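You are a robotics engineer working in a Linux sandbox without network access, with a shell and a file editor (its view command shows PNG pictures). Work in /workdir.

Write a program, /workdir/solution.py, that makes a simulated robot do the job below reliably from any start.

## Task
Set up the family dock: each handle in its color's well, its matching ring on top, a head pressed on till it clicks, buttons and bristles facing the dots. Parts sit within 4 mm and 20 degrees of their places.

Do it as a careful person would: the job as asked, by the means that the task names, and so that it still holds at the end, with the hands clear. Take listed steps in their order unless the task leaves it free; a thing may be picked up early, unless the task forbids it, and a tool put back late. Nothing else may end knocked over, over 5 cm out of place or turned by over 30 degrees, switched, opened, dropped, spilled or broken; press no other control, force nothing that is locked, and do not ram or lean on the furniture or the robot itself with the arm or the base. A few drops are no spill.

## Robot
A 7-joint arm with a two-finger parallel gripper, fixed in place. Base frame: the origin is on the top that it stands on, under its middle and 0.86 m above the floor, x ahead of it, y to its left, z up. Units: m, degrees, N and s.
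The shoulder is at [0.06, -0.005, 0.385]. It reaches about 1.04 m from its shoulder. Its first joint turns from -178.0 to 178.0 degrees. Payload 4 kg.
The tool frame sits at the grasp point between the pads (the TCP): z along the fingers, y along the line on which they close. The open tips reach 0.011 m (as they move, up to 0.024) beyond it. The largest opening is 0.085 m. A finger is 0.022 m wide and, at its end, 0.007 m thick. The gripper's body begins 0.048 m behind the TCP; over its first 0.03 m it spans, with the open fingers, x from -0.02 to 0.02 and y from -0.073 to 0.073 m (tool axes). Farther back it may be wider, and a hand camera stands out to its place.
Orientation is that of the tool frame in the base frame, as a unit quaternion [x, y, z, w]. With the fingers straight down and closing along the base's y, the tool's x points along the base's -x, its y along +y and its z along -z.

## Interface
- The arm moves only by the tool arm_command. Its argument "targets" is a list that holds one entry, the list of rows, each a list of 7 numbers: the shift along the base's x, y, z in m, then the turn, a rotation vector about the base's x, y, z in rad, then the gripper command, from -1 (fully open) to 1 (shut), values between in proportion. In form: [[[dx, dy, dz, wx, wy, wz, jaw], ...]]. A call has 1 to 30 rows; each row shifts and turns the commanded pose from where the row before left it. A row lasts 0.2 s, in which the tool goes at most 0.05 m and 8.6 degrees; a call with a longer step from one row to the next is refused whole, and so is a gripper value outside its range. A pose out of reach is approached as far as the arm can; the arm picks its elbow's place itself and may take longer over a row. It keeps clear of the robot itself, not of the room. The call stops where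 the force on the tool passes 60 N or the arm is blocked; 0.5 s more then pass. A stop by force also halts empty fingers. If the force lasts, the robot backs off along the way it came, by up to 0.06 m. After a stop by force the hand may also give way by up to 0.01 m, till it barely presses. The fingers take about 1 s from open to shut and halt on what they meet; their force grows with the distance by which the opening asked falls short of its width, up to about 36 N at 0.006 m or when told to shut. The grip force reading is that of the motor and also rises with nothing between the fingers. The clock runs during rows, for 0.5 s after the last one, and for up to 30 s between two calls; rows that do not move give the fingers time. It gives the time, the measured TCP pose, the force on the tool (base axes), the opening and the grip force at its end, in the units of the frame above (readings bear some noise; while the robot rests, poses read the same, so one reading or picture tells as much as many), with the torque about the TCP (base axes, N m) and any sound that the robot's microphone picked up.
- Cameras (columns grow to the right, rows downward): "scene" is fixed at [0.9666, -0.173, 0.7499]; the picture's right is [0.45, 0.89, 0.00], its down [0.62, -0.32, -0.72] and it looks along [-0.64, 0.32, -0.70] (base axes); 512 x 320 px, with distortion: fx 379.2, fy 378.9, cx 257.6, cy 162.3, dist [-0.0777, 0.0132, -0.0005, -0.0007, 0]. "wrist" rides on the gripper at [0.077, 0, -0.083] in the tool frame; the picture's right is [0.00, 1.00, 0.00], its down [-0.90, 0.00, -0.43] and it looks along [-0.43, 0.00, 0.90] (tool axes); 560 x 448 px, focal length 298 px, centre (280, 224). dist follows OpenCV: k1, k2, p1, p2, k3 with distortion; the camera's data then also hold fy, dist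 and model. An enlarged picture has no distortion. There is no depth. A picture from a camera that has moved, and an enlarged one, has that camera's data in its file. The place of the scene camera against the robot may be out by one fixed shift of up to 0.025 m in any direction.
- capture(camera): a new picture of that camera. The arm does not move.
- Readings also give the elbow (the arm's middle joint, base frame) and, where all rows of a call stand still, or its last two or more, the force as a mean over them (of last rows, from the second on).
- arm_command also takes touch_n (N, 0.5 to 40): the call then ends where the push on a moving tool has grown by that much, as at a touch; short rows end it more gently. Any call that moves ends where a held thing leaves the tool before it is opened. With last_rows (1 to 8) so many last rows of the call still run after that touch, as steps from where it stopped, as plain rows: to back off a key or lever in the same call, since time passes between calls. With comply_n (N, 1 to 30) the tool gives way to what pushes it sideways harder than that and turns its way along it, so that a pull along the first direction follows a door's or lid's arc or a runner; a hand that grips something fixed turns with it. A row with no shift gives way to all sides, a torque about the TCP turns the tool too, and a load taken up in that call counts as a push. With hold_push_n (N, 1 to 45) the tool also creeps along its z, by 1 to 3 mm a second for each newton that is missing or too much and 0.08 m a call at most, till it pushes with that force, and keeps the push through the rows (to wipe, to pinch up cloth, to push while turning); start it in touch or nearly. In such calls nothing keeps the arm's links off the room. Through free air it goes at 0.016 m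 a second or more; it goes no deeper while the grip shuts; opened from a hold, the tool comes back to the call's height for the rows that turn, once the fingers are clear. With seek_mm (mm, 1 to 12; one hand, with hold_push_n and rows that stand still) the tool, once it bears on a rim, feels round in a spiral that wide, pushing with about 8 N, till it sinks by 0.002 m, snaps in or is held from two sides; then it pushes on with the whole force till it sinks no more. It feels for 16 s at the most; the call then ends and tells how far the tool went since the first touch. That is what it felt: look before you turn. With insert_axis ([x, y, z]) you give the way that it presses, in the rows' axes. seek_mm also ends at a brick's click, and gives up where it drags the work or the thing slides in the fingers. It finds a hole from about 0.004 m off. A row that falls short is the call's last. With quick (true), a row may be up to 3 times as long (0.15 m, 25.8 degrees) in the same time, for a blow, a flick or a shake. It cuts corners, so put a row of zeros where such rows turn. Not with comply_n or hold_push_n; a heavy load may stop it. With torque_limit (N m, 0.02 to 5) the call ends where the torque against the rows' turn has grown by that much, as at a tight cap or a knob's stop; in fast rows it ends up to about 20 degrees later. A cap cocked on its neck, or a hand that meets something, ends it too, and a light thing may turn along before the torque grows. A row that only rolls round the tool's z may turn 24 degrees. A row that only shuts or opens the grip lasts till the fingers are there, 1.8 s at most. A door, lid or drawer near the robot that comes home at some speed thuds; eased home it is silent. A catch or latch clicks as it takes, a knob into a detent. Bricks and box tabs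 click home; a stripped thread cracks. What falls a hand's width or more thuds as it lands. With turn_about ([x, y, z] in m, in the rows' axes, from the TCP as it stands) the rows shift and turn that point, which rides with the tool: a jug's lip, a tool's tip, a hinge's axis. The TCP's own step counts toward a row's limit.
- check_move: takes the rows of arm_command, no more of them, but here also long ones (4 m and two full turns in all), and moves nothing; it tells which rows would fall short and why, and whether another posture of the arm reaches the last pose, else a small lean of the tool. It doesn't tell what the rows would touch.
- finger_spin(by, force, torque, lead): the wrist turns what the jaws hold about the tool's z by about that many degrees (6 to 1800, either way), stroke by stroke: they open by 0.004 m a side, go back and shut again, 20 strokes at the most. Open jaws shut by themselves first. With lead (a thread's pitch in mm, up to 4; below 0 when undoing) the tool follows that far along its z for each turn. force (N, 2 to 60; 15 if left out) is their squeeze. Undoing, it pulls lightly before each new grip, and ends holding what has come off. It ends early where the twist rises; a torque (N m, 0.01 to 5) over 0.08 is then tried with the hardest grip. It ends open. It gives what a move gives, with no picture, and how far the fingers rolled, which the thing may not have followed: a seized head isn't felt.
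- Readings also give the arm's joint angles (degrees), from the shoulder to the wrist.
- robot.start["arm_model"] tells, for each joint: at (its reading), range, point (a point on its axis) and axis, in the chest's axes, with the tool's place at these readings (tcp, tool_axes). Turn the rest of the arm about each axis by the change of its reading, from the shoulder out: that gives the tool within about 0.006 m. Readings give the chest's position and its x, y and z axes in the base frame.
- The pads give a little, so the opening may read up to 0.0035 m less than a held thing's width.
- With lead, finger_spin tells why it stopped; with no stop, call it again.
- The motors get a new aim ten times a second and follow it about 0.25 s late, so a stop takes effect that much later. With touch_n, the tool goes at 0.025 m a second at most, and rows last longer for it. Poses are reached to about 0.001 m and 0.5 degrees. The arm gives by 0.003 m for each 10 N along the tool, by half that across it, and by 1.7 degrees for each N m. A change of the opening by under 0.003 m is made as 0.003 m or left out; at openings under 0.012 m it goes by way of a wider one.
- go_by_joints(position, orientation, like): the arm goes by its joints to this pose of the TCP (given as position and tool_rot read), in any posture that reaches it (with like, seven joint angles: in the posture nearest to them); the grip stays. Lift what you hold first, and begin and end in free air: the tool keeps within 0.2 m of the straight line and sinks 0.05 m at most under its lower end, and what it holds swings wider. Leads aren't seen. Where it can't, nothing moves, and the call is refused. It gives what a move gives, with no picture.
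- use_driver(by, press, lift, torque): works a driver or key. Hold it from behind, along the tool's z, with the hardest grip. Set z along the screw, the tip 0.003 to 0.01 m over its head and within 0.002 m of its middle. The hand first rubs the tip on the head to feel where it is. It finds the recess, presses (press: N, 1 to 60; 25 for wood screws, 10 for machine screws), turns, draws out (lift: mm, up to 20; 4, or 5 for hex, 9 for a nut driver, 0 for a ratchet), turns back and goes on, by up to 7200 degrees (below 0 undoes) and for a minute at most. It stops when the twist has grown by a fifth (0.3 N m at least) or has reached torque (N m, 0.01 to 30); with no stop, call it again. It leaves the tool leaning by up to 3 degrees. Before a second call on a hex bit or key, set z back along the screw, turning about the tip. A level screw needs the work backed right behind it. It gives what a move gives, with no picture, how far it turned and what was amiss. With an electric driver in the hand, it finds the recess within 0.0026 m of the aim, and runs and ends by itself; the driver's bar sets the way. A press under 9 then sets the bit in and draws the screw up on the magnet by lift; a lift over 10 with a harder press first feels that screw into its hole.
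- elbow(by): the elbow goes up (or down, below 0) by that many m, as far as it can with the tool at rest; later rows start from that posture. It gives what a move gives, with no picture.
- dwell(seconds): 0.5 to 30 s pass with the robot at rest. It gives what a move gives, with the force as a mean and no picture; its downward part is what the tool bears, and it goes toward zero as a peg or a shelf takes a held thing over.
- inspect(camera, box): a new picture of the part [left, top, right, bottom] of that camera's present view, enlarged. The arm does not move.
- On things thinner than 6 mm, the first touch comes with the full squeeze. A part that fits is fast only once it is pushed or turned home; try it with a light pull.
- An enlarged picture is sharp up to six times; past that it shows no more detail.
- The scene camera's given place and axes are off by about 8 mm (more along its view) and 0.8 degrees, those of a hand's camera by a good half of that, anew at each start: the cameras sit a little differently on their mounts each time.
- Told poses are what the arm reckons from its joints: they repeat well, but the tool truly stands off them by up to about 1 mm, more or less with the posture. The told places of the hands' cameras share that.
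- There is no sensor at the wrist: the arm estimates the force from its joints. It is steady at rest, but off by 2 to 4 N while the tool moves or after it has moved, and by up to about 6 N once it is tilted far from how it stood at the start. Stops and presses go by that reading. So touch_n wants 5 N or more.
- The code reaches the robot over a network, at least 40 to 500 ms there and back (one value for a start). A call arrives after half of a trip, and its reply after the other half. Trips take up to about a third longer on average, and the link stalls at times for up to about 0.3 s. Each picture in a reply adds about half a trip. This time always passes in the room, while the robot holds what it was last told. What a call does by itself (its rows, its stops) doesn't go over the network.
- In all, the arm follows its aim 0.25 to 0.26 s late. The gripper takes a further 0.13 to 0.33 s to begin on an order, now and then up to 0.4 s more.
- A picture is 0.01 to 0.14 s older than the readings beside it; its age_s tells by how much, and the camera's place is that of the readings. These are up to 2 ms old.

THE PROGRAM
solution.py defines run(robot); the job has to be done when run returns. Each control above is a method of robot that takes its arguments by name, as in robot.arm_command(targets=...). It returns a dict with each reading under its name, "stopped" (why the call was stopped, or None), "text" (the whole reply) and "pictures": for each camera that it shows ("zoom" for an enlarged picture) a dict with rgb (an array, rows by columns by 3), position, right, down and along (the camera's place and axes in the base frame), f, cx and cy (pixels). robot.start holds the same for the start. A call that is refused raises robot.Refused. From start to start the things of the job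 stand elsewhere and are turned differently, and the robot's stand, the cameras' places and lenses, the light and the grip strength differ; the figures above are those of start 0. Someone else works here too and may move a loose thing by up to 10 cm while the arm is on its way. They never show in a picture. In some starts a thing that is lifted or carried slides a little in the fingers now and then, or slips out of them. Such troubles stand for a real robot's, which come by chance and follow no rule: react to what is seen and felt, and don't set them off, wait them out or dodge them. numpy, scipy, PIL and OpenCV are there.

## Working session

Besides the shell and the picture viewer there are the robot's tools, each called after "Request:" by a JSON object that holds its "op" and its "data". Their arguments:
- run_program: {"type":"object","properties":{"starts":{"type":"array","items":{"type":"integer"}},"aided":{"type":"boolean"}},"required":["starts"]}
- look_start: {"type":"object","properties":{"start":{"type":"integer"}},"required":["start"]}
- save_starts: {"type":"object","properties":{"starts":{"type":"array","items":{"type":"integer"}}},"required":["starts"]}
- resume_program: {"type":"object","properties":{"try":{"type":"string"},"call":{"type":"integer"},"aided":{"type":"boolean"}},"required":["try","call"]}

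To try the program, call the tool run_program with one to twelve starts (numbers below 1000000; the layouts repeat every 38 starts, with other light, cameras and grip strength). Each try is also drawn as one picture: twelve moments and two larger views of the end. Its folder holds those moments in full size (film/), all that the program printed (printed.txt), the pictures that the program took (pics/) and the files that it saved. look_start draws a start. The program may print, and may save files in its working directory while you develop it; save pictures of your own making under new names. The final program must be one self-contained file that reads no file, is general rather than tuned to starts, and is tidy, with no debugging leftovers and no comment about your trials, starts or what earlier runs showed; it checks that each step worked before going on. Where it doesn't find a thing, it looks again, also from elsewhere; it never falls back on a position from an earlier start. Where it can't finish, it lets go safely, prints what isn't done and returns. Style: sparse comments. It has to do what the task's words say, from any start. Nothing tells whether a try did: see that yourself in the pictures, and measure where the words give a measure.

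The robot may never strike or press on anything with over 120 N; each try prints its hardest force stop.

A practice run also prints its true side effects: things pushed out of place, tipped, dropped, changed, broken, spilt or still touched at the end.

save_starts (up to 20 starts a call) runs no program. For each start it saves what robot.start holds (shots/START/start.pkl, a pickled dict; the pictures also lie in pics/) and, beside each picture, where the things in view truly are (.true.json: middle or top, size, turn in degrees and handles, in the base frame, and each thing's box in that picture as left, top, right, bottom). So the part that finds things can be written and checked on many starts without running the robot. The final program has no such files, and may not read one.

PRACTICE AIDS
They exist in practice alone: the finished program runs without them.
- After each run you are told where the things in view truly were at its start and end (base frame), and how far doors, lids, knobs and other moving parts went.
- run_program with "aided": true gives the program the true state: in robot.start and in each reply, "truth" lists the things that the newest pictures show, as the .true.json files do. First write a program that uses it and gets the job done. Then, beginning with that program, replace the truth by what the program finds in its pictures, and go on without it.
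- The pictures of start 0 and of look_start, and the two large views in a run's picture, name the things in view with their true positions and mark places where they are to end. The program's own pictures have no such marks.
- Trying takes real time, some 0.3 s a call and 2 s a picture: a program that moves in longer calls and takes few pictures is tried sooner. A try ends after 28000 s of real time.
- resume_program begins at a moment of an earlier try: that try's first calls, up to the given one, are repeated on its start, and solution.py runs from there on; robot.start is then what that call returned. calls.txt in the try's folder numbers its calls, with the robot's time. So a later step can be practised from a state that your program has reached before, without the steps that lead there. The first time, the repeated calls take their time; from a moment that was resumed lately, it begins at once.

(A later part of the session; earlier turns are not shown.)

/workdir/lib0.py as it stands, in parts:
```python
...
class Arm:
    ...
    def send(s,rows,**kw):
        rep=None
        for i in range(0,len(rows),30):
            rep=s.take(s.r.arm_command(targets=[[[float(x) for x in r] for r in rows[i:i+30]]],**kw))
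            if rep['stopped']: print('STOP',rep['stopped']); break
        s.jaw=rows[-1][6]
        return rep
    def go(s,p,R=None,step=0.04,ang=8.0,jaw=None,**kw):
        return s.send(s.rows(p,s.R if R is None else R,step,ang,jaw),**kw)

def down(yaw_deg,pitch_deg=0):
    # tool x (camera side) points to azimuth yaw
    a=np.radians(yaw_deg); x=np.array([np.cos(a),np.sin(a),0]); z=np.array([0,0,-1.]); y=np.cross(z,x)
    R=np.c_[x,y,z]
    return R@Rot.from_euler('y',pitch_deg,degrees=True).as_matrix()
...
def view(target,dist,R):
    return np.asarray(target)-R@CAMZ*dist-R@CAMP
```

```bash
cd /workdir; ls runs/004_start0 runs/004_start0/pics; cat runs/004_start0/calls.txt | cut -c1-200; head -30 runs/004_start0/printed.txt
```

```text
runs/004_start0:
calls.txt
film
film.png
pics
printed.txt
solution.py

runs/004_start0/pics:
000_scene.json
000_scene.png
000_wrist.json
000_wrist.png
002_wrist.json
002_wrist.png
003_zoom.json
003_zoom.png
006_wrist.json
006_wrist.png
007_zoom.json
007_zoom.png
009_wrist.json
009_wrist.png
010_zoom.json
010_zoom.png
014_wrist.json
014_wrist.png
015_zoom.json
015_zoom.png
017_wrist.json
017_wrist.png
018_zoom.json
018_zoom.png
020_wrist.json
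020_wrist.png
021_zoom.json
021_zoom.png
1 3.3 s arm_command
2 3.4 s capture
3 3.5 s inspect
4 6.0 s arm_command
5 6.1 s capture
6 6.2 s inspect
7 7.9 s arm_command
8 8.0 s capture
9 8.1 s inspect
10 8.9 s arm_command
11 12.0 s arm_command
12 12.1 s capture
13 12.2 s inspect
14 14.0 s arm_command
15 14.1 s capture
16 14.2 s inspect
17 16.0 s arm_command
18 16.1 s capture
19 16.2 s inspect
time_s: 3.3
position: [0.5106, 0.1934, 0.3627]
tool_rot: [0.001, 0.976, 0.0, -0.216]
wrist_force: [-0.2, -0.2, -0.2]
torque: [0.02, 0.08, -0.24]
gripper_width: 0.0851
grasp_force: 0.1
joint angles: [39.6, 53.1, 60.0, 52.5, -42.1, 117.6, -175.6]
elbow: [0.327, 0.21, 0.633]
joints allow a turn about the tool's z of: [0.0, -360.0]
chest position: [0.0, 0.0001, 0.3847]
chest axes: [[1.0, 0.0, 0.0], [0.0, 1.0, 0.0], [0.0, 0.0, 1.0]] []
{'position': array([0.4748, 0.1933, 0.4701]), 'right': array([ 0.0028,  1.    , -0.001 ]), 'down': array([ 1.    , -0.0028,  0.0091]), 'along': array([ 0.0091, -0.001 , -1.    ]), 'f': 597.0, 'cx': 280.0, 'cy': 224.0, 'age_s': 0.044, 'rgb': (448, 560, 3)}
time_s: 6.0
position: [0.5126, 0.2299, 0.1529]
tool_rot: [0.001, 0.976, 0.0, -0.216]
wrist_force: [1.0, 0.2, -0.8]
torque: [-0.02, 0.17, -0.2]
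gripper_width: 0.0851
grasp_force: 0.1
joint angles: [43.6, 67.8, 54.7, 64.6, -49.8, 96.1, -173.0]
elbow: [0.3491, 0.2639, 0.539]
joints allow a turn about the tool's z of: [10.0, -360.0]
chest position: [0.0, 0.0001, 0.3847]
chest axes: [[1.0, 0.0, 0.0], [0.0, 1.0, 0.0], [0.0, 0.0, 1.0]] []
{'position': array([0.4769, 0.2303, 0.2605]), 'right': array([ 2.1e-03,  1.0e+00, -8.0e-04]), 'down': array([ 1.    , -0.0021,  0.0093]), 'along': array([ 9.3e-03, -9.0e-04, -1.0e+00]), 'f': 597.0, 'cx': 280.0, 'cy': 224.0, 'age_s': 0.033, 'rgb': (448, 560, 3)}
time_s: 7.9
position: [0.5883, 0.2143, 0.1753]
tool_rot: [-0.004, 0.977, 0.001, -0.215]
wrist_force: [-0.8, 1.4, -0.3]
```

View /workdir/runs/004_start0/film.png

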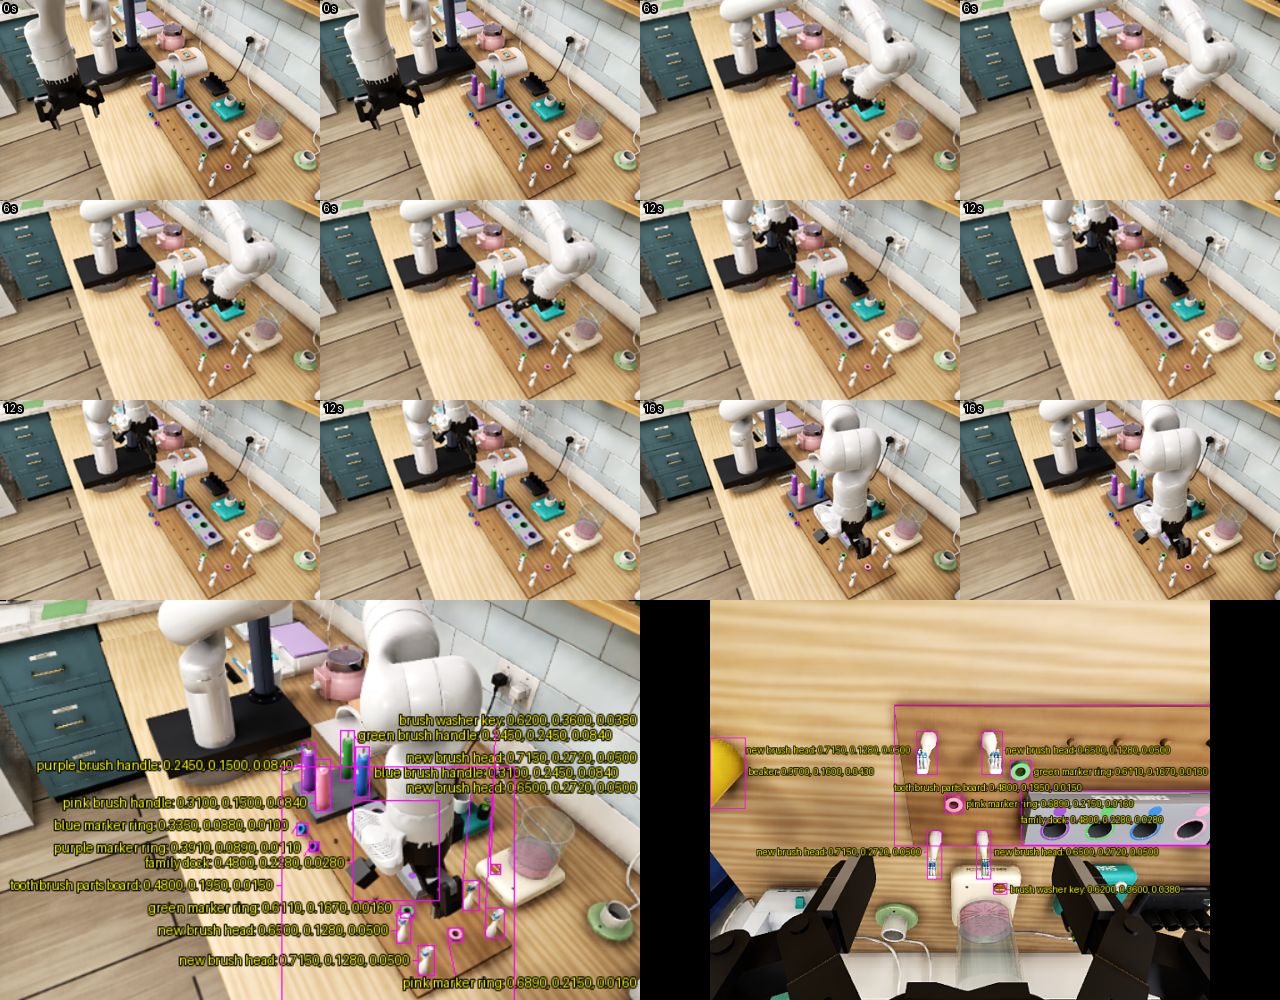

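```bash
cd /workdir; cat > mont.py <<'E'
import sys,glob
from PIL import Image, ImageDraw
def mont(files,out,cols=3,scale=1.0):
    ims=[Image.open(f).convert('RGB') for f in files]
    w=int(max(i.width for i in ims)*scale);h=int(max(i.height for i in ims)*scale)
    W=Image.new('RGB',(w*cols,h*((len(ims)+cols-1)//cols)))
    for j,(i,f) in enumerate(zip(ims,files)):
        i=i.resize((int(i.width*scale),int(i.height*scale)),Image.LANCZOS); ImageDraw.Draw(i).text((3,3),f.split('/')[-1],fill=(255,0,0))
        W.paste(i,((j%cols)*w,(j//cols)*h))
    W.save(out)
if __name__=='__main__':
    mont(sys.argv[4:],sys.argv[1],int(sys.argv[2]),float(sys.argv[3]))
E
P=runs/004_start0/pics; python3 mont.py tmp/a.png 3 1 $P/002_wrist.png $P/006_wrist.png $P/009_wrist.png $P/003_zoom.png $P/007_zoom.png $P/010_zoom.png;  python3 mont.py tmp/b.png 3 1 $P/014_wrist.png $P/017_wrist.png $P/020_wrist.png $P/015_zoom.png $P/018_zoom.png $P/021_zoom.png
```

```text
(no output)
```

View /workdir/tmp/a.png

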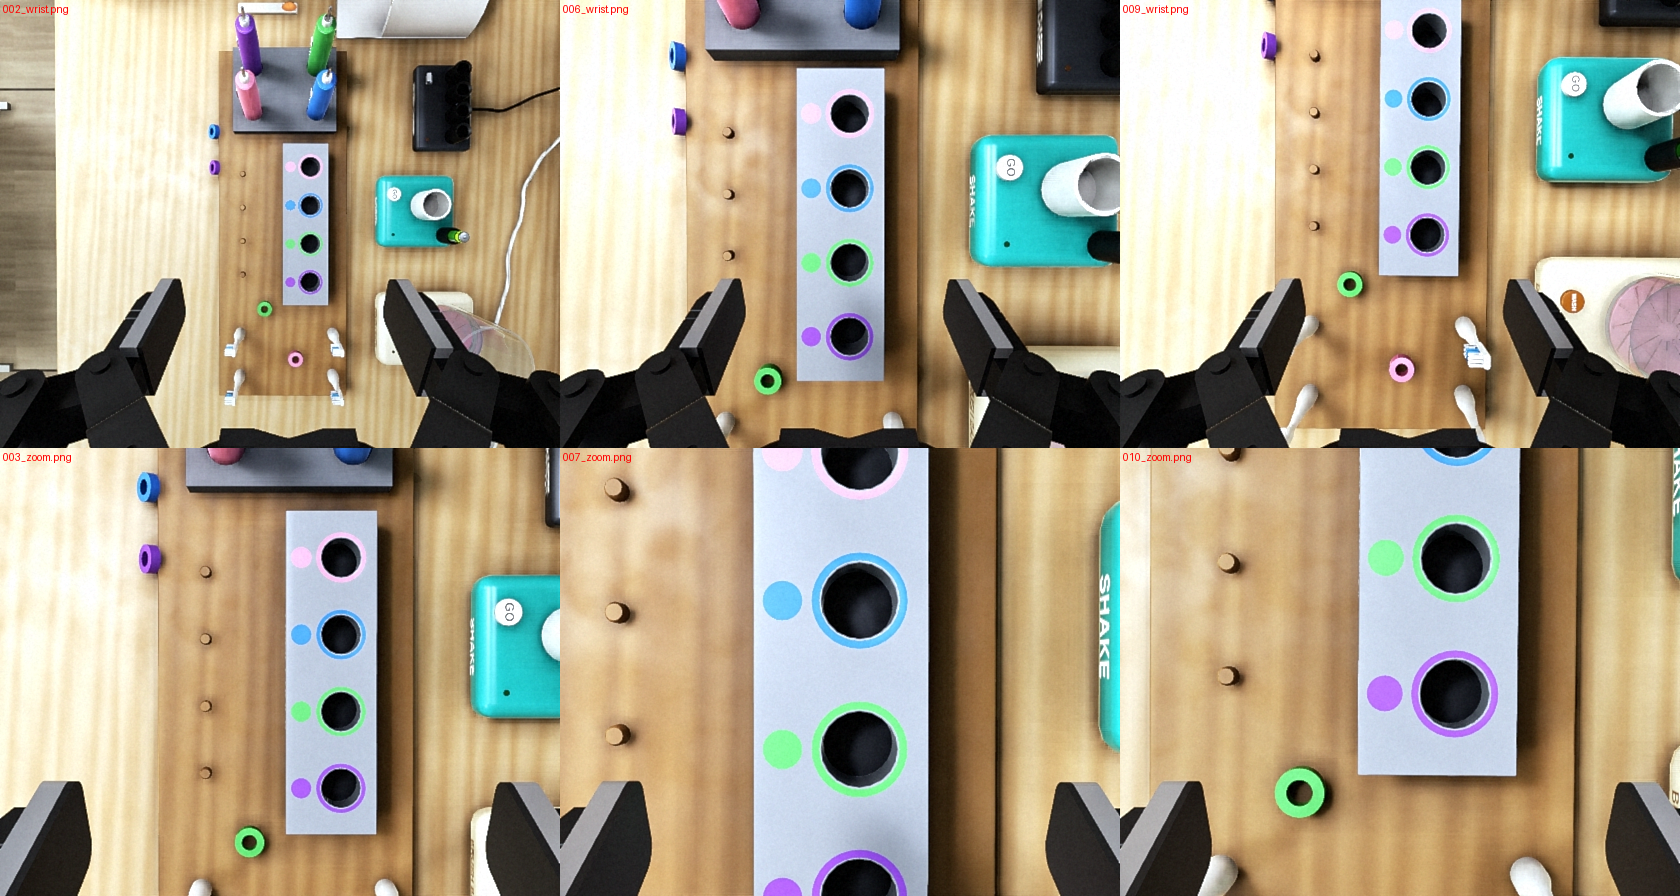

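View /workdir/tmp/b.png

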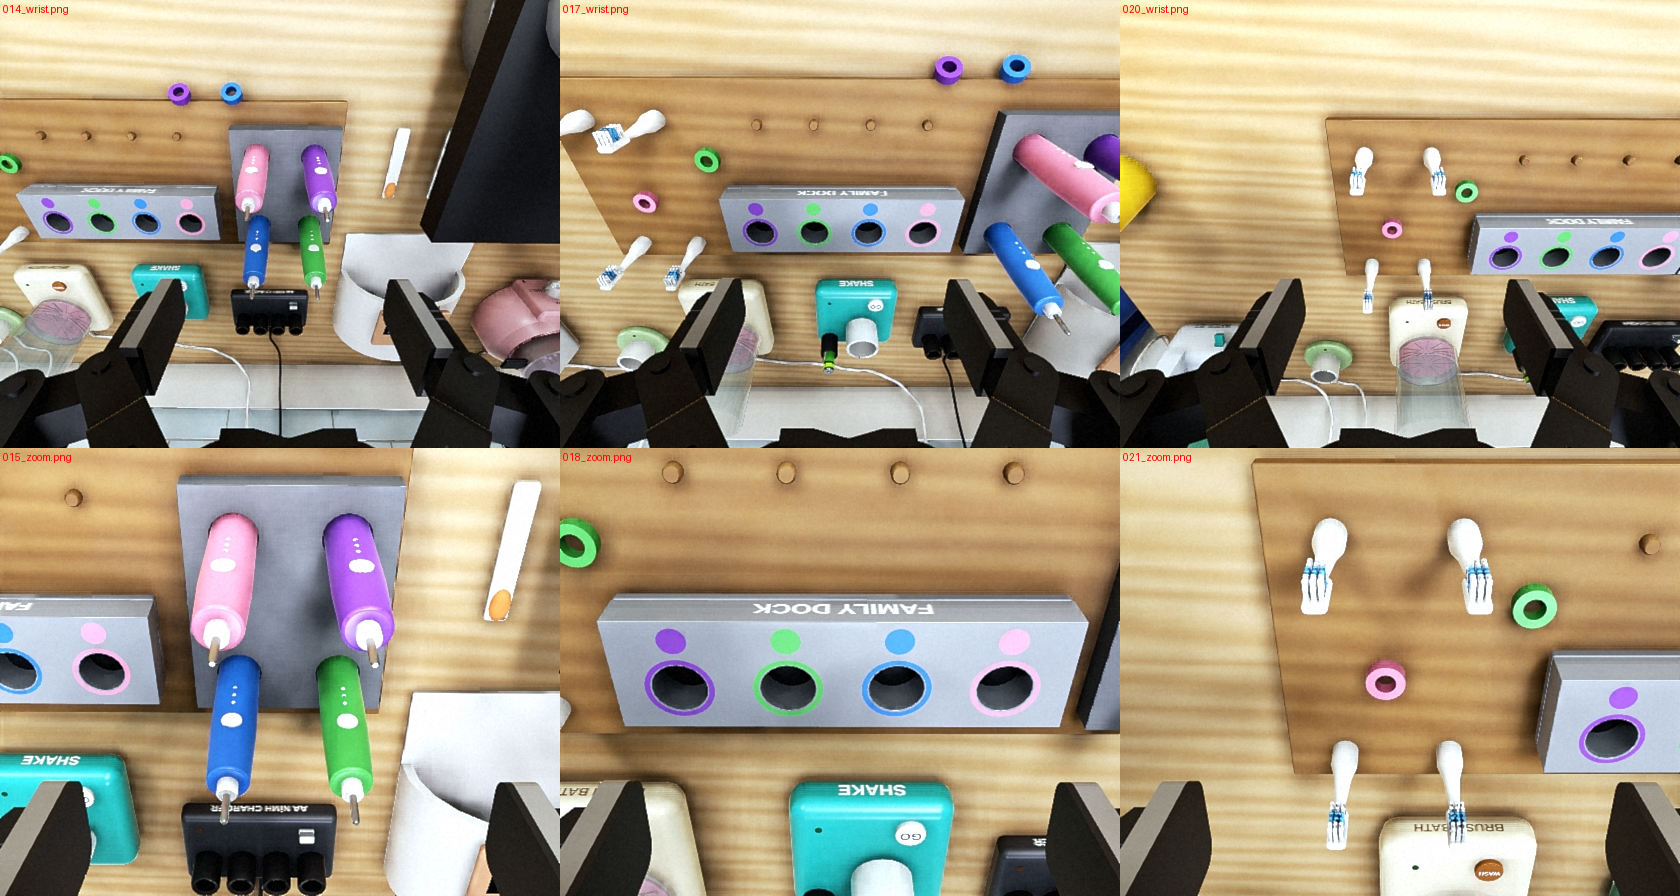

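```bash
cd /workdir; cat > ex1.py <<'E'
def proj(c,P):
    d=np.asarray(P)-c['position']; z=d@c['along']
    return np.array([c['cx']+c['f']*(d@c['right'])/z,c['cy']+c['f']*(d@c['down'])/z])
def run(robot):
    A=Arm(robot)
    o=np.array([0.48,0.195,0])
    def shot(t,d,R,pts):
        rep=A.go(view(t,d,R),R)
        print(rep['position'],rep['joint angles'],rep['stopped'])
        c=robot.capture(camera='wrist')['pictures']['wrist']
        for P,k in pts:
            u,v=proj(c,P); w=280/k; h=224/k
            z=robot.inspect(camera='wrist',box=[int(u-w),int(v-h),int(u+w),int(v+h)])
    A.go([0.45,-0.05,0.32],down(270,0))
    A.go([0.35,-0.05,0.25],down(270,-64.5))
    shot([0.31,0.15,0.135],0.2,down(270,-64.5),[([0.31,0.15,0.135],6),([0.31,0.15,0.08],2.5),([0.245,0.15,0.135],6)])
    shot([0.36,0.088,0.01],0.2,down(270,-30),[([0.335,0.088,0.01],6),([0.391,0.089,0.011],6)])
    shot([0.65,0.128,0.09],0.2,down(270,-60),[([0.65,0.128,0.05],3.5),([0.65,0.128,0.07],6),([0.65,0.128,0.025],6)])
    A.go(A.p+[0,0,0.15],down(270,-20))
    A.go([0.7,0.0,0.25],down(330,-20))
    shot([0.715,0.128,0.07],0.2,down(345,-35),[([0.715,0.128,0.05],3.5),([0.715,0.128,0.07],6),([0.715,0.128,0.025],6)])
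    A.go([0.6,0.1,0.3],down(270,0))
    shot([0.31,0.15,0.156],0.17,down(270,25.5),[([0.31,0.15,0.14],6)])
    shot([0.45,0.235,0.044],0.2,down(270,25.5),[([0.45,0.235,0.044],5)])
    shot([0.65,0.128,0.087],0.17,down(270,25.5),[([0.65,0.128,0.07],6),([0.611,0.167,0.02],6)])
    robot.capture(camera='scene')
E
cat lib0.py ex1.py > solution.py
```

```text
(no output)
```

Request:
{"op": "run_program", "data": {"starts": [0]}}

```text
start 0: the program ran to its end; ended at 28 s after 35 calls; force stops 0; side effects: none; picture: runs/005_start0/film.png
truly, at the start (base frame, m): pink brush handle middle [0.31, 0.15, 0.084], turned 0.0 degrees; pink marker ring middle [0.689, 0.215, 0.016], turned -45.0 degrees; blue brush handle middle [0.31, 0.245, 0.084], turned 0.0 degrees; blue marker ring middle [0.335, 0.088, 0.01], turned 128.0 degrees; green brush handle middle [0.245, 0.245, 0.084], turned 0.0 degrees; green marker ring middle [0.611, 0.167, 0.016], turned 127.0 degrees; purple brush handle middle [0.245, 0.15, 0.084], turned 0.0 degrees; purple marker ring middle [0.391, 0.089, 0.011], turned 170.0 degrees; new brush head middle [0.65, 0.128, 0.05], turned 0.0 degrees; new brush head middle [0.715, 0.128, 0.05], turned 0.0 degrees; new brush head middle [0.65, 0.272, 0.05], turned 0.0 degrees; new brush head middle [0.715, 0.272, 0.05], turned 0.0 degrees
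truly, at the end (base frame, m): pink brush handle middle [0.31, 0.15, 0.084], turned 0.0 degrees; pink marker ring middle [0.689, 0.215, 0.016], turned -45.0 degrees; blue brush handle middle [0.31, 0.245, 0.084], turned 0.0 degrees; blue marker ring middle [0.335, 0.088, 0.01], turned 128.0 degrees; green brush handle middle [0.245, 0.245, 0.084], turned 0.0 degrees; green marker ring middle [0.611, 0.167, 0.016], turned 127.0 degrees; purple brush handle middle [0.245, 0.15, 0.084], turned 0.0 degrees; purple marker ring middle [0.391, 0.089, 0.011], turned 170.0 degrees; new brush head middle [0.65, 0.128, 0.05], turned 0.0 degrees; new brush head middle [0.715, 0.128, 0.05], turned 0.0 degrees; new brush head middle [0.65, 0.272, 0.05], turned 0.0 degrees; new brush head middle [0.715, 0.272, 0.05], turned 0.0 degrees; family dock middle [0.48, 0.228, 0.028], turned 0.0 degrees; brush washer key middle [0.62, 0.36, 0.038], slid to -0.0 (shut 0.0, open 0.003); toothbrush parts board middle [0.48, 0.195, 0.015], turned 0.0 degrees; brush washer middle [0.64, 0.413, 0.073], turned 0.0 degrees
truly, parts that move: brush washer key slides from 0 (shut) to 3 (open) mm: -0 at the start, -0 to -0 on the way, -0 at the end; shaker start key slides from 0 (shut) to 3 (open) mm: -0 at the start, -0 to -0 on the way, -0 at the end; shaker cradle turns from 0 (shut) to 8 (open) degrees: -0 at the start, -0 to -0 on the way, -0 at the end
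[0.3093, 0.0587, 0.1678] [-38.4, 57.0, 4.3, 126.6, -51.3, 65.3, 5.3] None
[0.3603, 0.0311, 0.0893] [-17.8, 47.1, 6.2, 130.0, -65.9, 35.3, -2.4] None
[0.6503, 0.0388, 0.131] [-20.5, 73.8, 2.0, 59.6, -55.9, 84.2, -42.6] None
[0.6928, 0.0073, 0.2505] [-4.5, 77.0, 9.5, 1.2, -21.3, 118.1, -36.0] None
[0.3095, 0.1837, 0.2168] [72.0, 32.6, 28.9, 113.1, 3.3, 56.3, -137.1] None
[0.4506, 0.2692, 0.1367] [59.7, 55.1, 25.5, 81.9, -1.9, 63.4, -129.8] None
[0.6496, 0.1625, 0.1489] [36.3, 65.8, 26.6, 52.4, -0.7, 75.1, -112.3] None
```

```bash
cd /workdir; P=runs/005_start0/pics; ls $P/*zoom.png | wc -l; python3 mont.py tmp/a.png 3 1 $(ls $P/*zoom.png | head -9);  python3 mont.py tmp/b.png 3 1 $(ls $P/*zoom.png | tail -n +10)
```

```text
15
```

View /workdir/tmp/a.png

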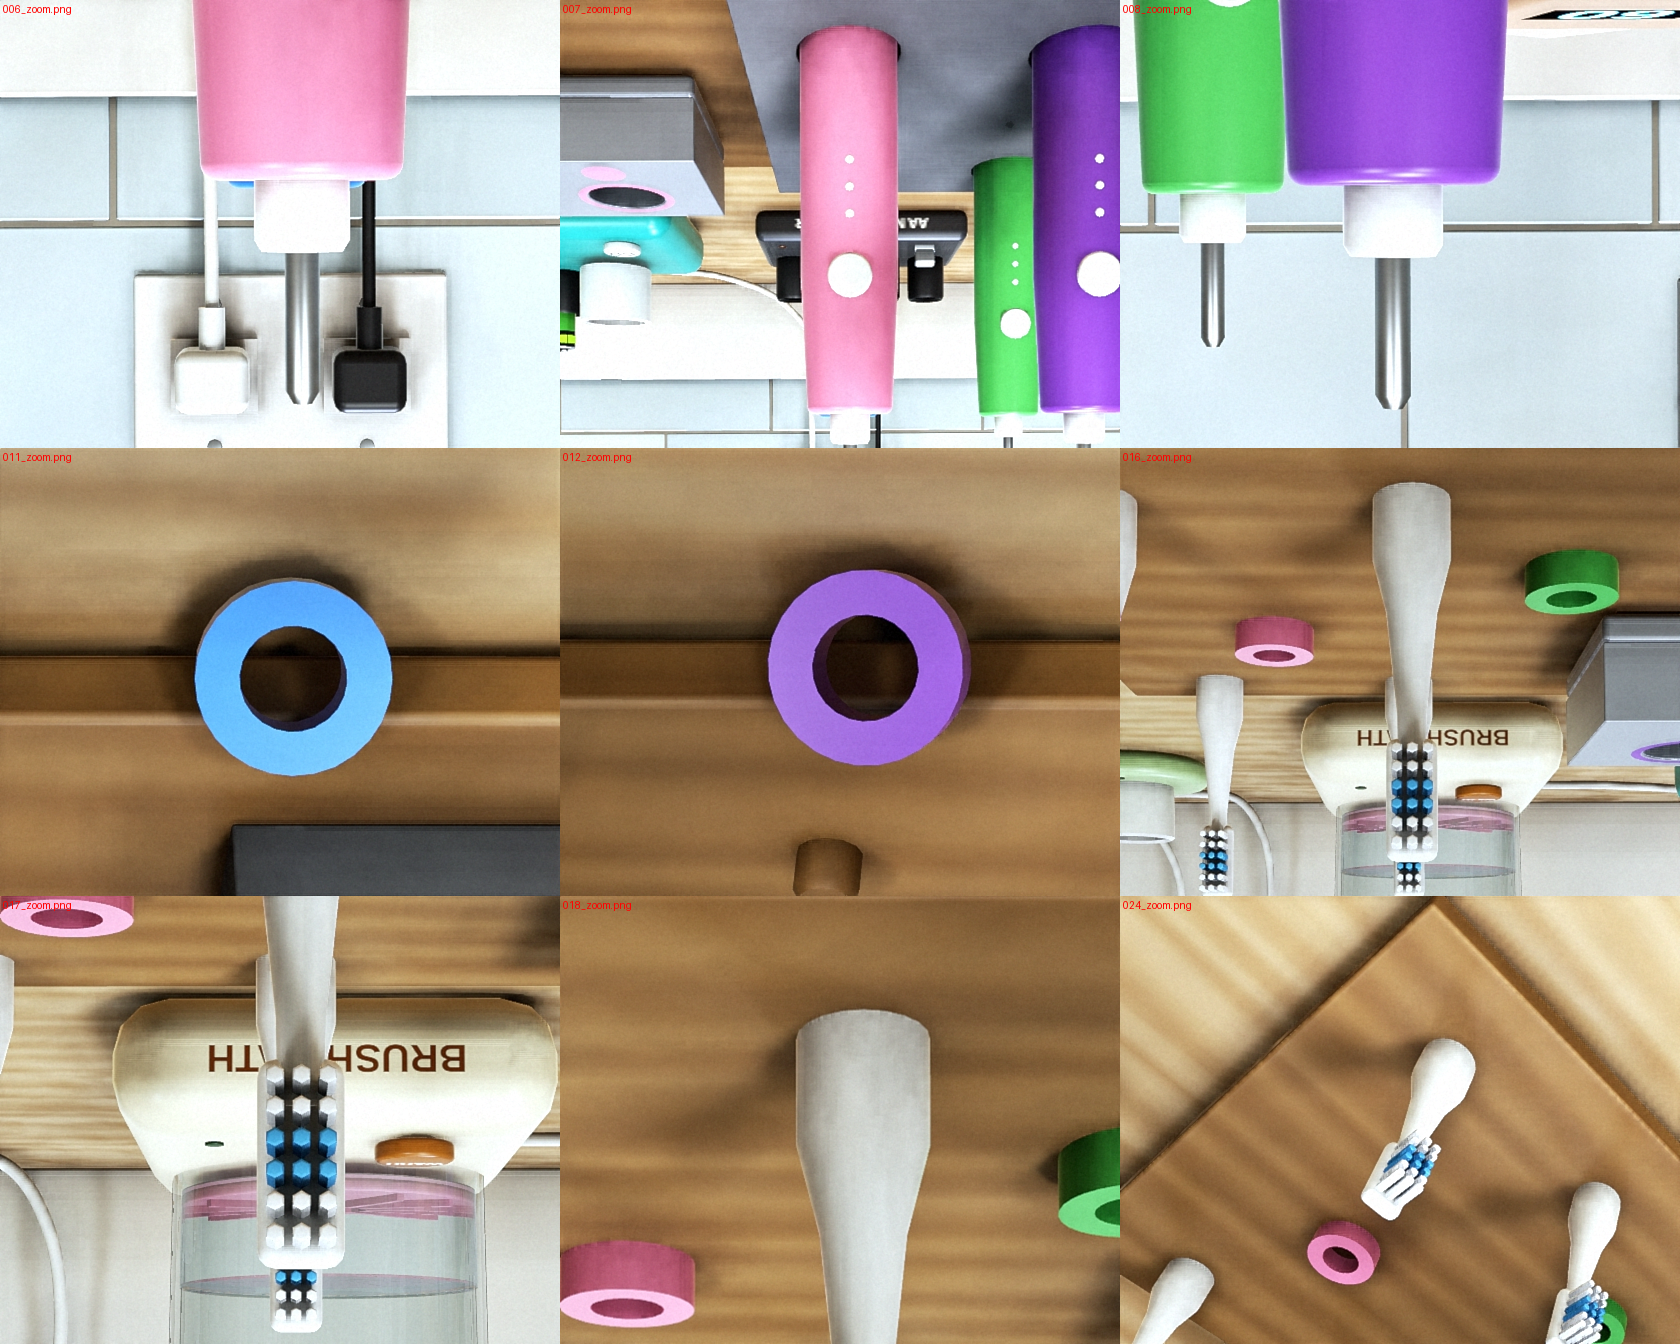

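View /workdir/tmp/b.png

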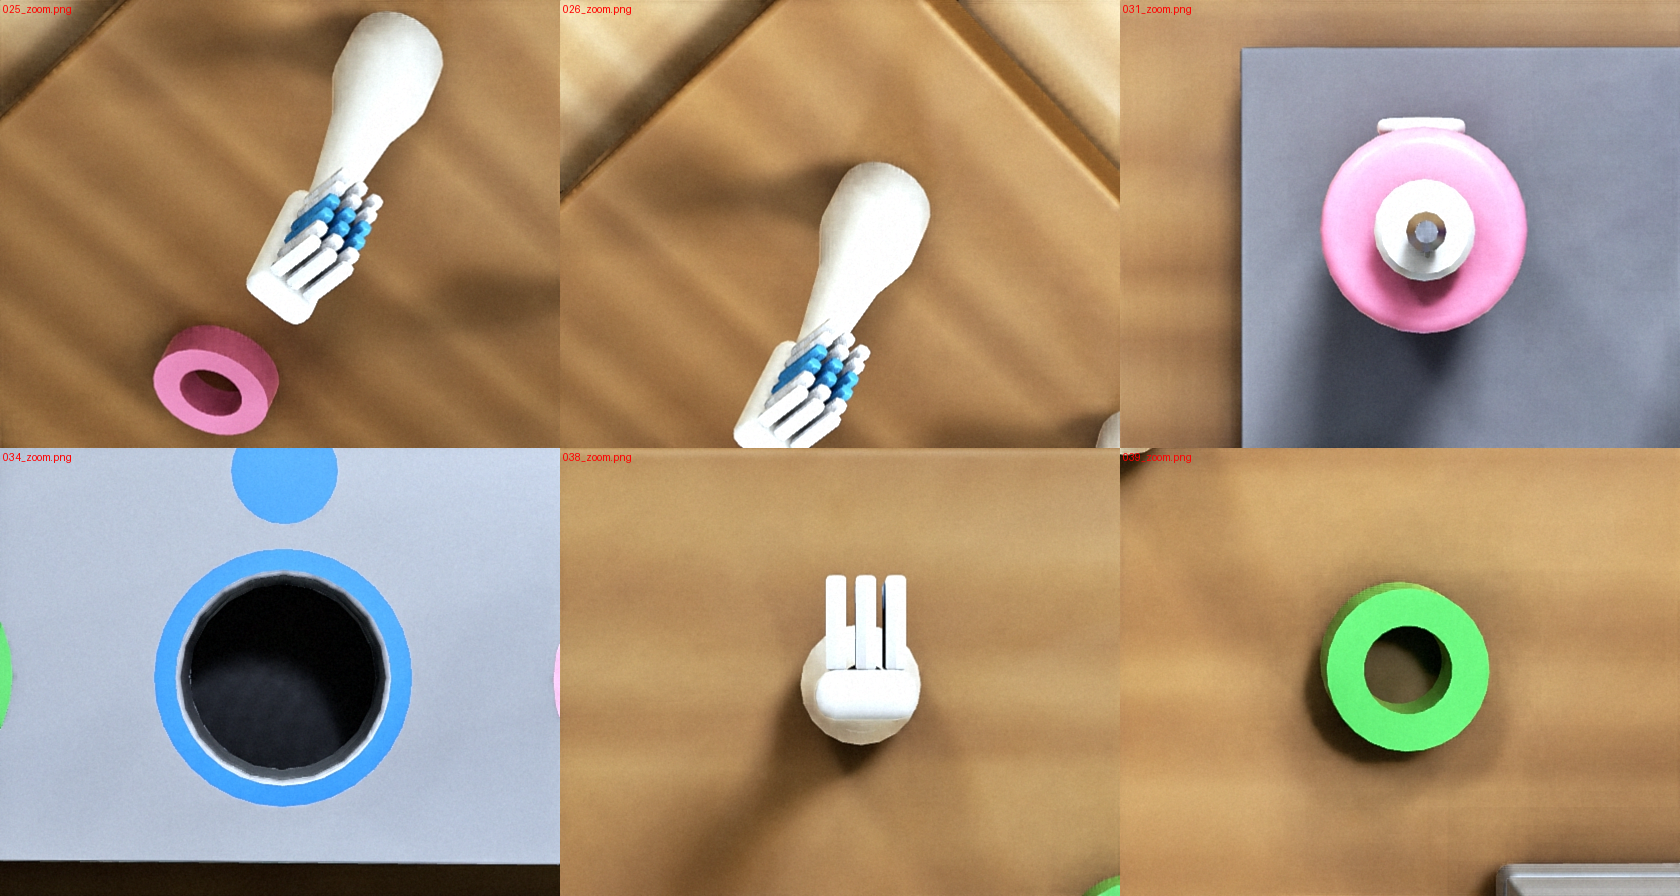

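```bash
cd /workdir; cat runs/005_start0/pics/008_zoom.json; echo; cat runs/005_start0/pics/005_wrist.json; echo; cat > ex1.py <<'E'
import pickle
def proj(c,P):
    d=np.asarray(P)-c['position']; z=d@c['along']
    return np.array([c['cx']+c['f']*(d@c['right'])/z,c['cy']+c['f']*(d@c['down'])/z])
def run(robot):
    A=Arm(robot)
    o=np.array([0.48,0.228,0.044])
    log=[]
    def snap(k,P=o):
        rep=robot.capture(camera='wrist'); c=rep['pictures']['wrist']
        u,v=proj(c,P); w=280/k; h=224/k
        u=np.clip(u,w,560-w); v=np.clip(v,h,448-h)
        z=robot.inspect(camera='wrist',box=[int(u-w),int(v-h),int(u+w),int(v+h)])
        log.append(dict(last={k:v for k,v in A.last.items() if k!='pictures'},wrist=c,zoom=z['pictures']['zoom']))
        return rep,z
    A.go([0.45,0.0,0.32],down(270,0))
    A.go([0.48,0.228,0.25],down(360,0))
    for yaw,pitch,d in [(0,0,.3),(60,0,.3),(120,0,.3),(60,20,.3),(0,25,.3),(-60,10,.3),(-120,0,.3),(-90,-15,.3),(-90,25,.2),(-90,0,.2),(-90,25,.4)]:
        R=down(yaw,pitch); p=view(o+R[:,0]*0.03,d,R)
        rep=A.go(p,R)
        print(yaw,pitch,(A.p-p).round(4),np.degrees(Rot.from_matrix(A.R@R.T).as_rotvec()).round(2),rep['joint angles'])
        r,z=snap(2 if d>.25 else 1.4)
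    print(r['text']); print(z['text']); print([k for k in r],[k for k in z])
    R=down(0,0)
    A.go([0.48,0.1,0.2],R)
    for d in ([0,0,0],[0,0,0],[0.0003,0,0],[0.0003,0,0],[0,0.0005,0],[0,0,0.001],[0,0,0],[-0.0006,-0.0005,-0.001],[0,0,0],[0.02,0,0],[0,0,0],[-0.02,0,0],[0,0,0]):
        rep=A.send([[*d,0,0,0,-1]])
        print(d,rep['position'],rep['tool_rot'],rep['wrist_force'],rep['time_s'])
    for j in (-0.5,0,0.2,0.3,0.5,0.7,1,0,-1):
        rep=A.send([[0,0,0,0,0,0,j]])
        print(j,rep['gripper_width'],rep['grasp_force'],rep['time_s'],rep['position'])
    print(robot.check_move(targets=[[[0.3,0.2,-0.15,0,0,0,-1]]]))
    pickle.dump(log,open('cal.pkl','wb'))
E
cat lib0.py ex1.py > solution.py
```

```text
{"position": [0.3096, -0.049, 0.1333], "right": [-1.0, -0.002, 0.0071], "down": [0.0071, 0.0019, 1.0], "along": [-0.002, 1.0, -0.002], "f": 1783.1, "cx": -296.4, "cy": 215.0, "age_s": 0.048}
{"position": [0.3098, -0.0489, 0.1333], "right": [-1.0, -0.0017, 0.0068], "down": [0.0068, 0.0004, 1.0], "along": [-0.0017, 1.0, -0.0005], "f": 298.5, "cx": 280.0, "cy": 224.0, "age_s": 0.036}
```

Request:
{"op": "run_program", "data": {"starts": [0]}}

```text
start 0: the program ran to its end; ended at 53 s after 59 calls; force stops 0; side effects: none; picture: runs/006_start0/film.png
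truly, at the start (base frame, m): pink brush handle middle [0.31, 0.15, 0.084], turned 0.0 degrees; pink marker ring middle [0.689, 0.215, 0.016], turned -45.0 degrees; blue brush handle middle [0.31, 0.245, 0.084], turned 0.0 degrees; blue marker ring middle [0.335, 0.088, 0.01], turned 128.0 degrees; green brush handle middle [0.245, 0.245, 0.084], turned 0.0 degrees; green marker ring middle [0.611, 0.167, 0.016], turned 127.0 degrees; purple brush handle middle [0.245, 0.15, 0.084], turned 0.0 degrees; purple marker ring middle [0.391, 0.089, 0.011], turned 170.0 degrees; new brush head middle [0.65, 0.128, 0.05], turned 0.0 degrees; new brush head middle [0.715, 0.128, 0.05], turned 0.0 degrees; new brush head middle [0.65, 0.272, 0.05], turned 0.0 degrees; new brush head middle [0.715, 0.272, 0.05], turned 0.0 degrees
truly, at the end (base frame, m): pink brush handle middle [0.31, 0.15, 0.084], turned 0.0 degrees; pink marker ring middle [0.689, 0.215, 0.016], turned -45.0 degrees; blue brush handle middle [0.31, 0.245, 0.084], turned 0.0 degrees; blue marker ring middle [0.335, 0.088, 0.01], turned 128.0 degrees; green brush handle middle [0.245, 0.245, 0.084], turned 0.0 degrees; green marker ring middle [0.611, 0.167, 0.016], turned 127.0 degrees; purple brush handle middle [0.245, 0.15, 0.084], turned 0.0 degrees; purple marker ring middle [0.391, 0.089, 0.011], turned 170.0 degrees; new brush head middle [0.65, 0.128, 0.05], turned 0.0 degrees; new brush head middle [0.715, 0.128, 0.05], turned 0.0 degrees; new brush head middle [0.65, 0.272, 0.05], turned 0.0 degrees; new brush head middle [0.715, 0.272, 0.05], turned 0.0 degrees; family dock middle [0.48, 0.228, 0.028], turned 0.0 degrees; toothbrush parts board middle [0.48, 0.195, 0.015], turned 0.0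 degrees; shaker start key middle [0.435, 0.36, 0.035], slid to -0.0 (shut 0.0, open 0.003); brush washer key middle [0.62, 0.36, 0.038], slid to -0.0 (shut 0.0, open 0.003)
truly, parts that move: shaker start key slides from 0 (shut) to 3 (open) mm: -0 at the start, -0 to -0 on the way, -0 at the end; shaker cradle turns from 0 (shut) to 8 (open) degrees: -0 at the start, -0 to -0 on the way, -0 at the end; brush washer key slides from 0 (shut) to 3 (open) mm: -0 at the start, -0 to -0 on the way, -0 at the end
24 -0.66 -0.35] [61.3, 55.8, 37.4, 83.6, -10.3, 62.4, -118.5]
-90 0 [-0.0006  0.0008  0.0004] [0.08 0.57 0.65] [38.7, 42.0, 22.5, 103.2, -24.0, 39.9, -92.2]
-90 25 [ 0.     -0.0008 -0.0011] [ 0.35 -0.47  0.11] [60.8, 39.9, 38.9, 71.6, -1.7, 86.6, -116.4]
taken
2.00 times; it has an f, cx and cy of its own
['stopped', 'text', 'taken', 'pictures'] ['stopped', 'text', '2.00 times; it has an f, cx and cy of its own', 'pictures']
[0, 0, 0] [0.4807, 0.1004, 0.2004] [1.0, -0.001, 0.002, 0.0] [-1.7, -0.3, -0.4] 32.5
[0, 0, 0] [0.4807, 0.1004, 0.2004] [1.0, -0.002, 0.002, 0.0] [-1.8, -0.3, -0.3] 33.3
[0.0003, 0, 0] [0.4807, 0.1004, 0.2004] [1.0, -0.001, 0.002, 0.0] [-1.7, -0.3, -0.4] 34.0
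[0.0003, 0, 0] [0.4807, 0.1004, 0.2004] [1.0, -0.001, 0.002, 0.0] [-1.7, -0.3, -0.4] 34.8
[0, 0.0005, 0] [0.4807, 0.1004, 0.2004] [1.0, -0.002, 0.002, 0.0] [-1.7, -0.3, -0.3] 35.6
[0, 0, 0.001] [0.4806, 0.1003, 0.2017] [1.0, -0.002, 0.002, 0.0] [-1.5, -0.6, -0.7] 36.4
[0, 0, 0] [0.4806, 0.1003, 0.2016] [1.0, -0.001, 0.002, 0.0] [-1.4, -0.6, -0.8] 37.1
[-0.0006, -0.0005, -0.001] [0.4803, 0.1004, 0.2005] [1.0, -0.002, 0.002, 0.0] [-1.6, -0.3, -0.4] 37.9
[0, 0, 0] [0.4804, 0.1004, 0.2007] [1.0, -0.002, 0.002, 0.0] [-1.6, -0.3, -0.4] 38.6
[0.02, 0, 0] [0.5002, 0.0995, 0.2001] [1.0, -0.002, 0.002, 0.0] [-0.8, -1.1, -0.1] 39.4
[0, 0, 0] [0.4999, 0.0997, 0.2002] [1.0, -0.002, 0.002, 0.0] [-1.0, -1.1, -0.1] 40.2
[-0.02, 0, 0] [0.4802, 0.1007, 0.2004] [1.0, -0.001, 0.003, 0.0] [-0.3, 0.1, -0.3] 40.9
[0, 0, 0] [0.4805, 0.1005, 0.2002] [1.0, -0.002, 0.002, 0.0] [-0.2, 0.1, -0.2] 41.7
-0.5 0.0642 0.0 43.1 [0.4805, 0.1005, 0.2001]
0 0.0426 0.0 44.2 [0.4805, 0.1005, 0.2001]
0.2 0.0346 0.0 45.4 [0.4805, 0.1005, 0.2001]
0.3 0.0304 0.0 46.8 [0.4805, 0.1005, 0.2001]
0.5 0.0213 0.1 47.9 [0.4805, 0.1005, 0.2001]
0.7 0.0125 0.0 48.9 [0.4805, 0.1005, 0.2001]
1 0.0 26.5 50.1 [0.4805, 0.1005, 0.2001]
0 0.0429 0.1 51.6 [0.4805, 0.1005, 0.2001]
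-1 0.0851 0.0 53.0 [0.4805, 0.1005, 0.2001]
{'stopped': None, 'text': 'would fall short: row 1 (row 1: joint 4 at its end (1 is at the shoulder); short by 0.047 m and 0.0 degrees; no clear posture reaches the last pose from here; it does with the tool turned by [21.0, -21.0, 0.0] degrees about the base axes)', 'would fall short': 'row 1 (row 1: joint 4 at its end (1 is at the shoulder); short by 0.047 m and 0.0 degrees; no clear posture reaches the last pose from here; it does with the tool turned by [21.0, -21.0, 0.0] degrees about the base axes)', 'pictures': {}}
```

```bash
cd /workdir; head -14 runs/006_start0/printed.txt; ls runs/006_start0; cat runs/006_start0/calls.txt | head -12; P=runs/006_start0/pics; python3 mont.py tmp/a.png 4 0.7 $(ls $P/*zoom.png)
```

```text
0 0 [ 0.0004 -0.0008  0.    ] [ 0.23 -0.11 -0.11] [20.5, 41.9, -6.5, 78.4, 4.9, 59.8, -27.8]
60 0 [0.0002 0.0002 0.0003] [ 0.11 -0.2   0.  ] [21.2, 43.4, -21.2, 78.7, 16.7, 60.8, 14.8]
120 0 [-0.0004  0.0004  0.0002] [-0.02 -0.26  0.25] [14.8, 40.0, -38.6, 93.2, 28.9, 56.9, 57.4]
60 20 [-0.0003 -0.0004  0.0002] [ 0.16  0.01 -0.03] [-1.8, 29.7, -32.4, 109.3, 8.2, 28.4, 28.4]
0 25 [ 0.0001  0.0005 -0.0002] [ 0.5   0.18 -0.12] [56.6, 23.8, 24.2, 118.2, 13.6, 19.7, -48.2]
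-60 10 [-0.0007 -0.     -0.0001] [-0.05  0.22 -0.15] [49.2, 35.1, 31.6, 95.3, -9.6, 53.2, -77.0]
-120 0 [ 0.0002 -0.0001  0.0001] [-0.04 -0.16  0.  ] [52.5, 30.7, 43.2, 109.6, -27.0, 50.2, -115.5]
-90 -15 [-0.0002  0.     -0.0001] [-0.05  0.1   0.5 ] [14.2, 31.8, 16.4, 109.1, -33.8, 45.6, -64.5]
-90 25 [ 0.0005 -0.0003  0.0003] [-0.24 -0.66 -0.35] [61.3, 55.8, 37.4, 83.6, -10.3, 62.4, -118.5]
-90 0 [-0.0006  0.0008  0.0004] [0.08 0.57 0.65] [38.7, 42.0, 22.5, 103.2, -24.0, 39.9, -92.2]
-90 25 [ 0.     -0.0008 -0.0011] [ 0.35 -0.47  0.11] [60.8, 39.9, 38.9, 71.6, -1.7, 86.6, -116.4]
taken
2.00 times; it has an f, cx and cy of its own
['stopped', 'text', 'taken', 'pictures'] ['stopped', 'text', '2.00 times; it has an f, cx and cy of its own', 'pictures']
cal.pkl
calls.txt
film
film.png
pics
printed.txt
solution.py
1 3.0 s arm_command
2 5.9 s arm_command
3 7.1 s arm_command
4 7.2 s capture
5 7.2 s inspect
6 9.4 s arm_command
7 9.5 s capture
8 9.6 s inspect
9 11.8 s arm_command
10 11.9 s capture
11 12.0 s inspect
12 14.3 s arm_command
```

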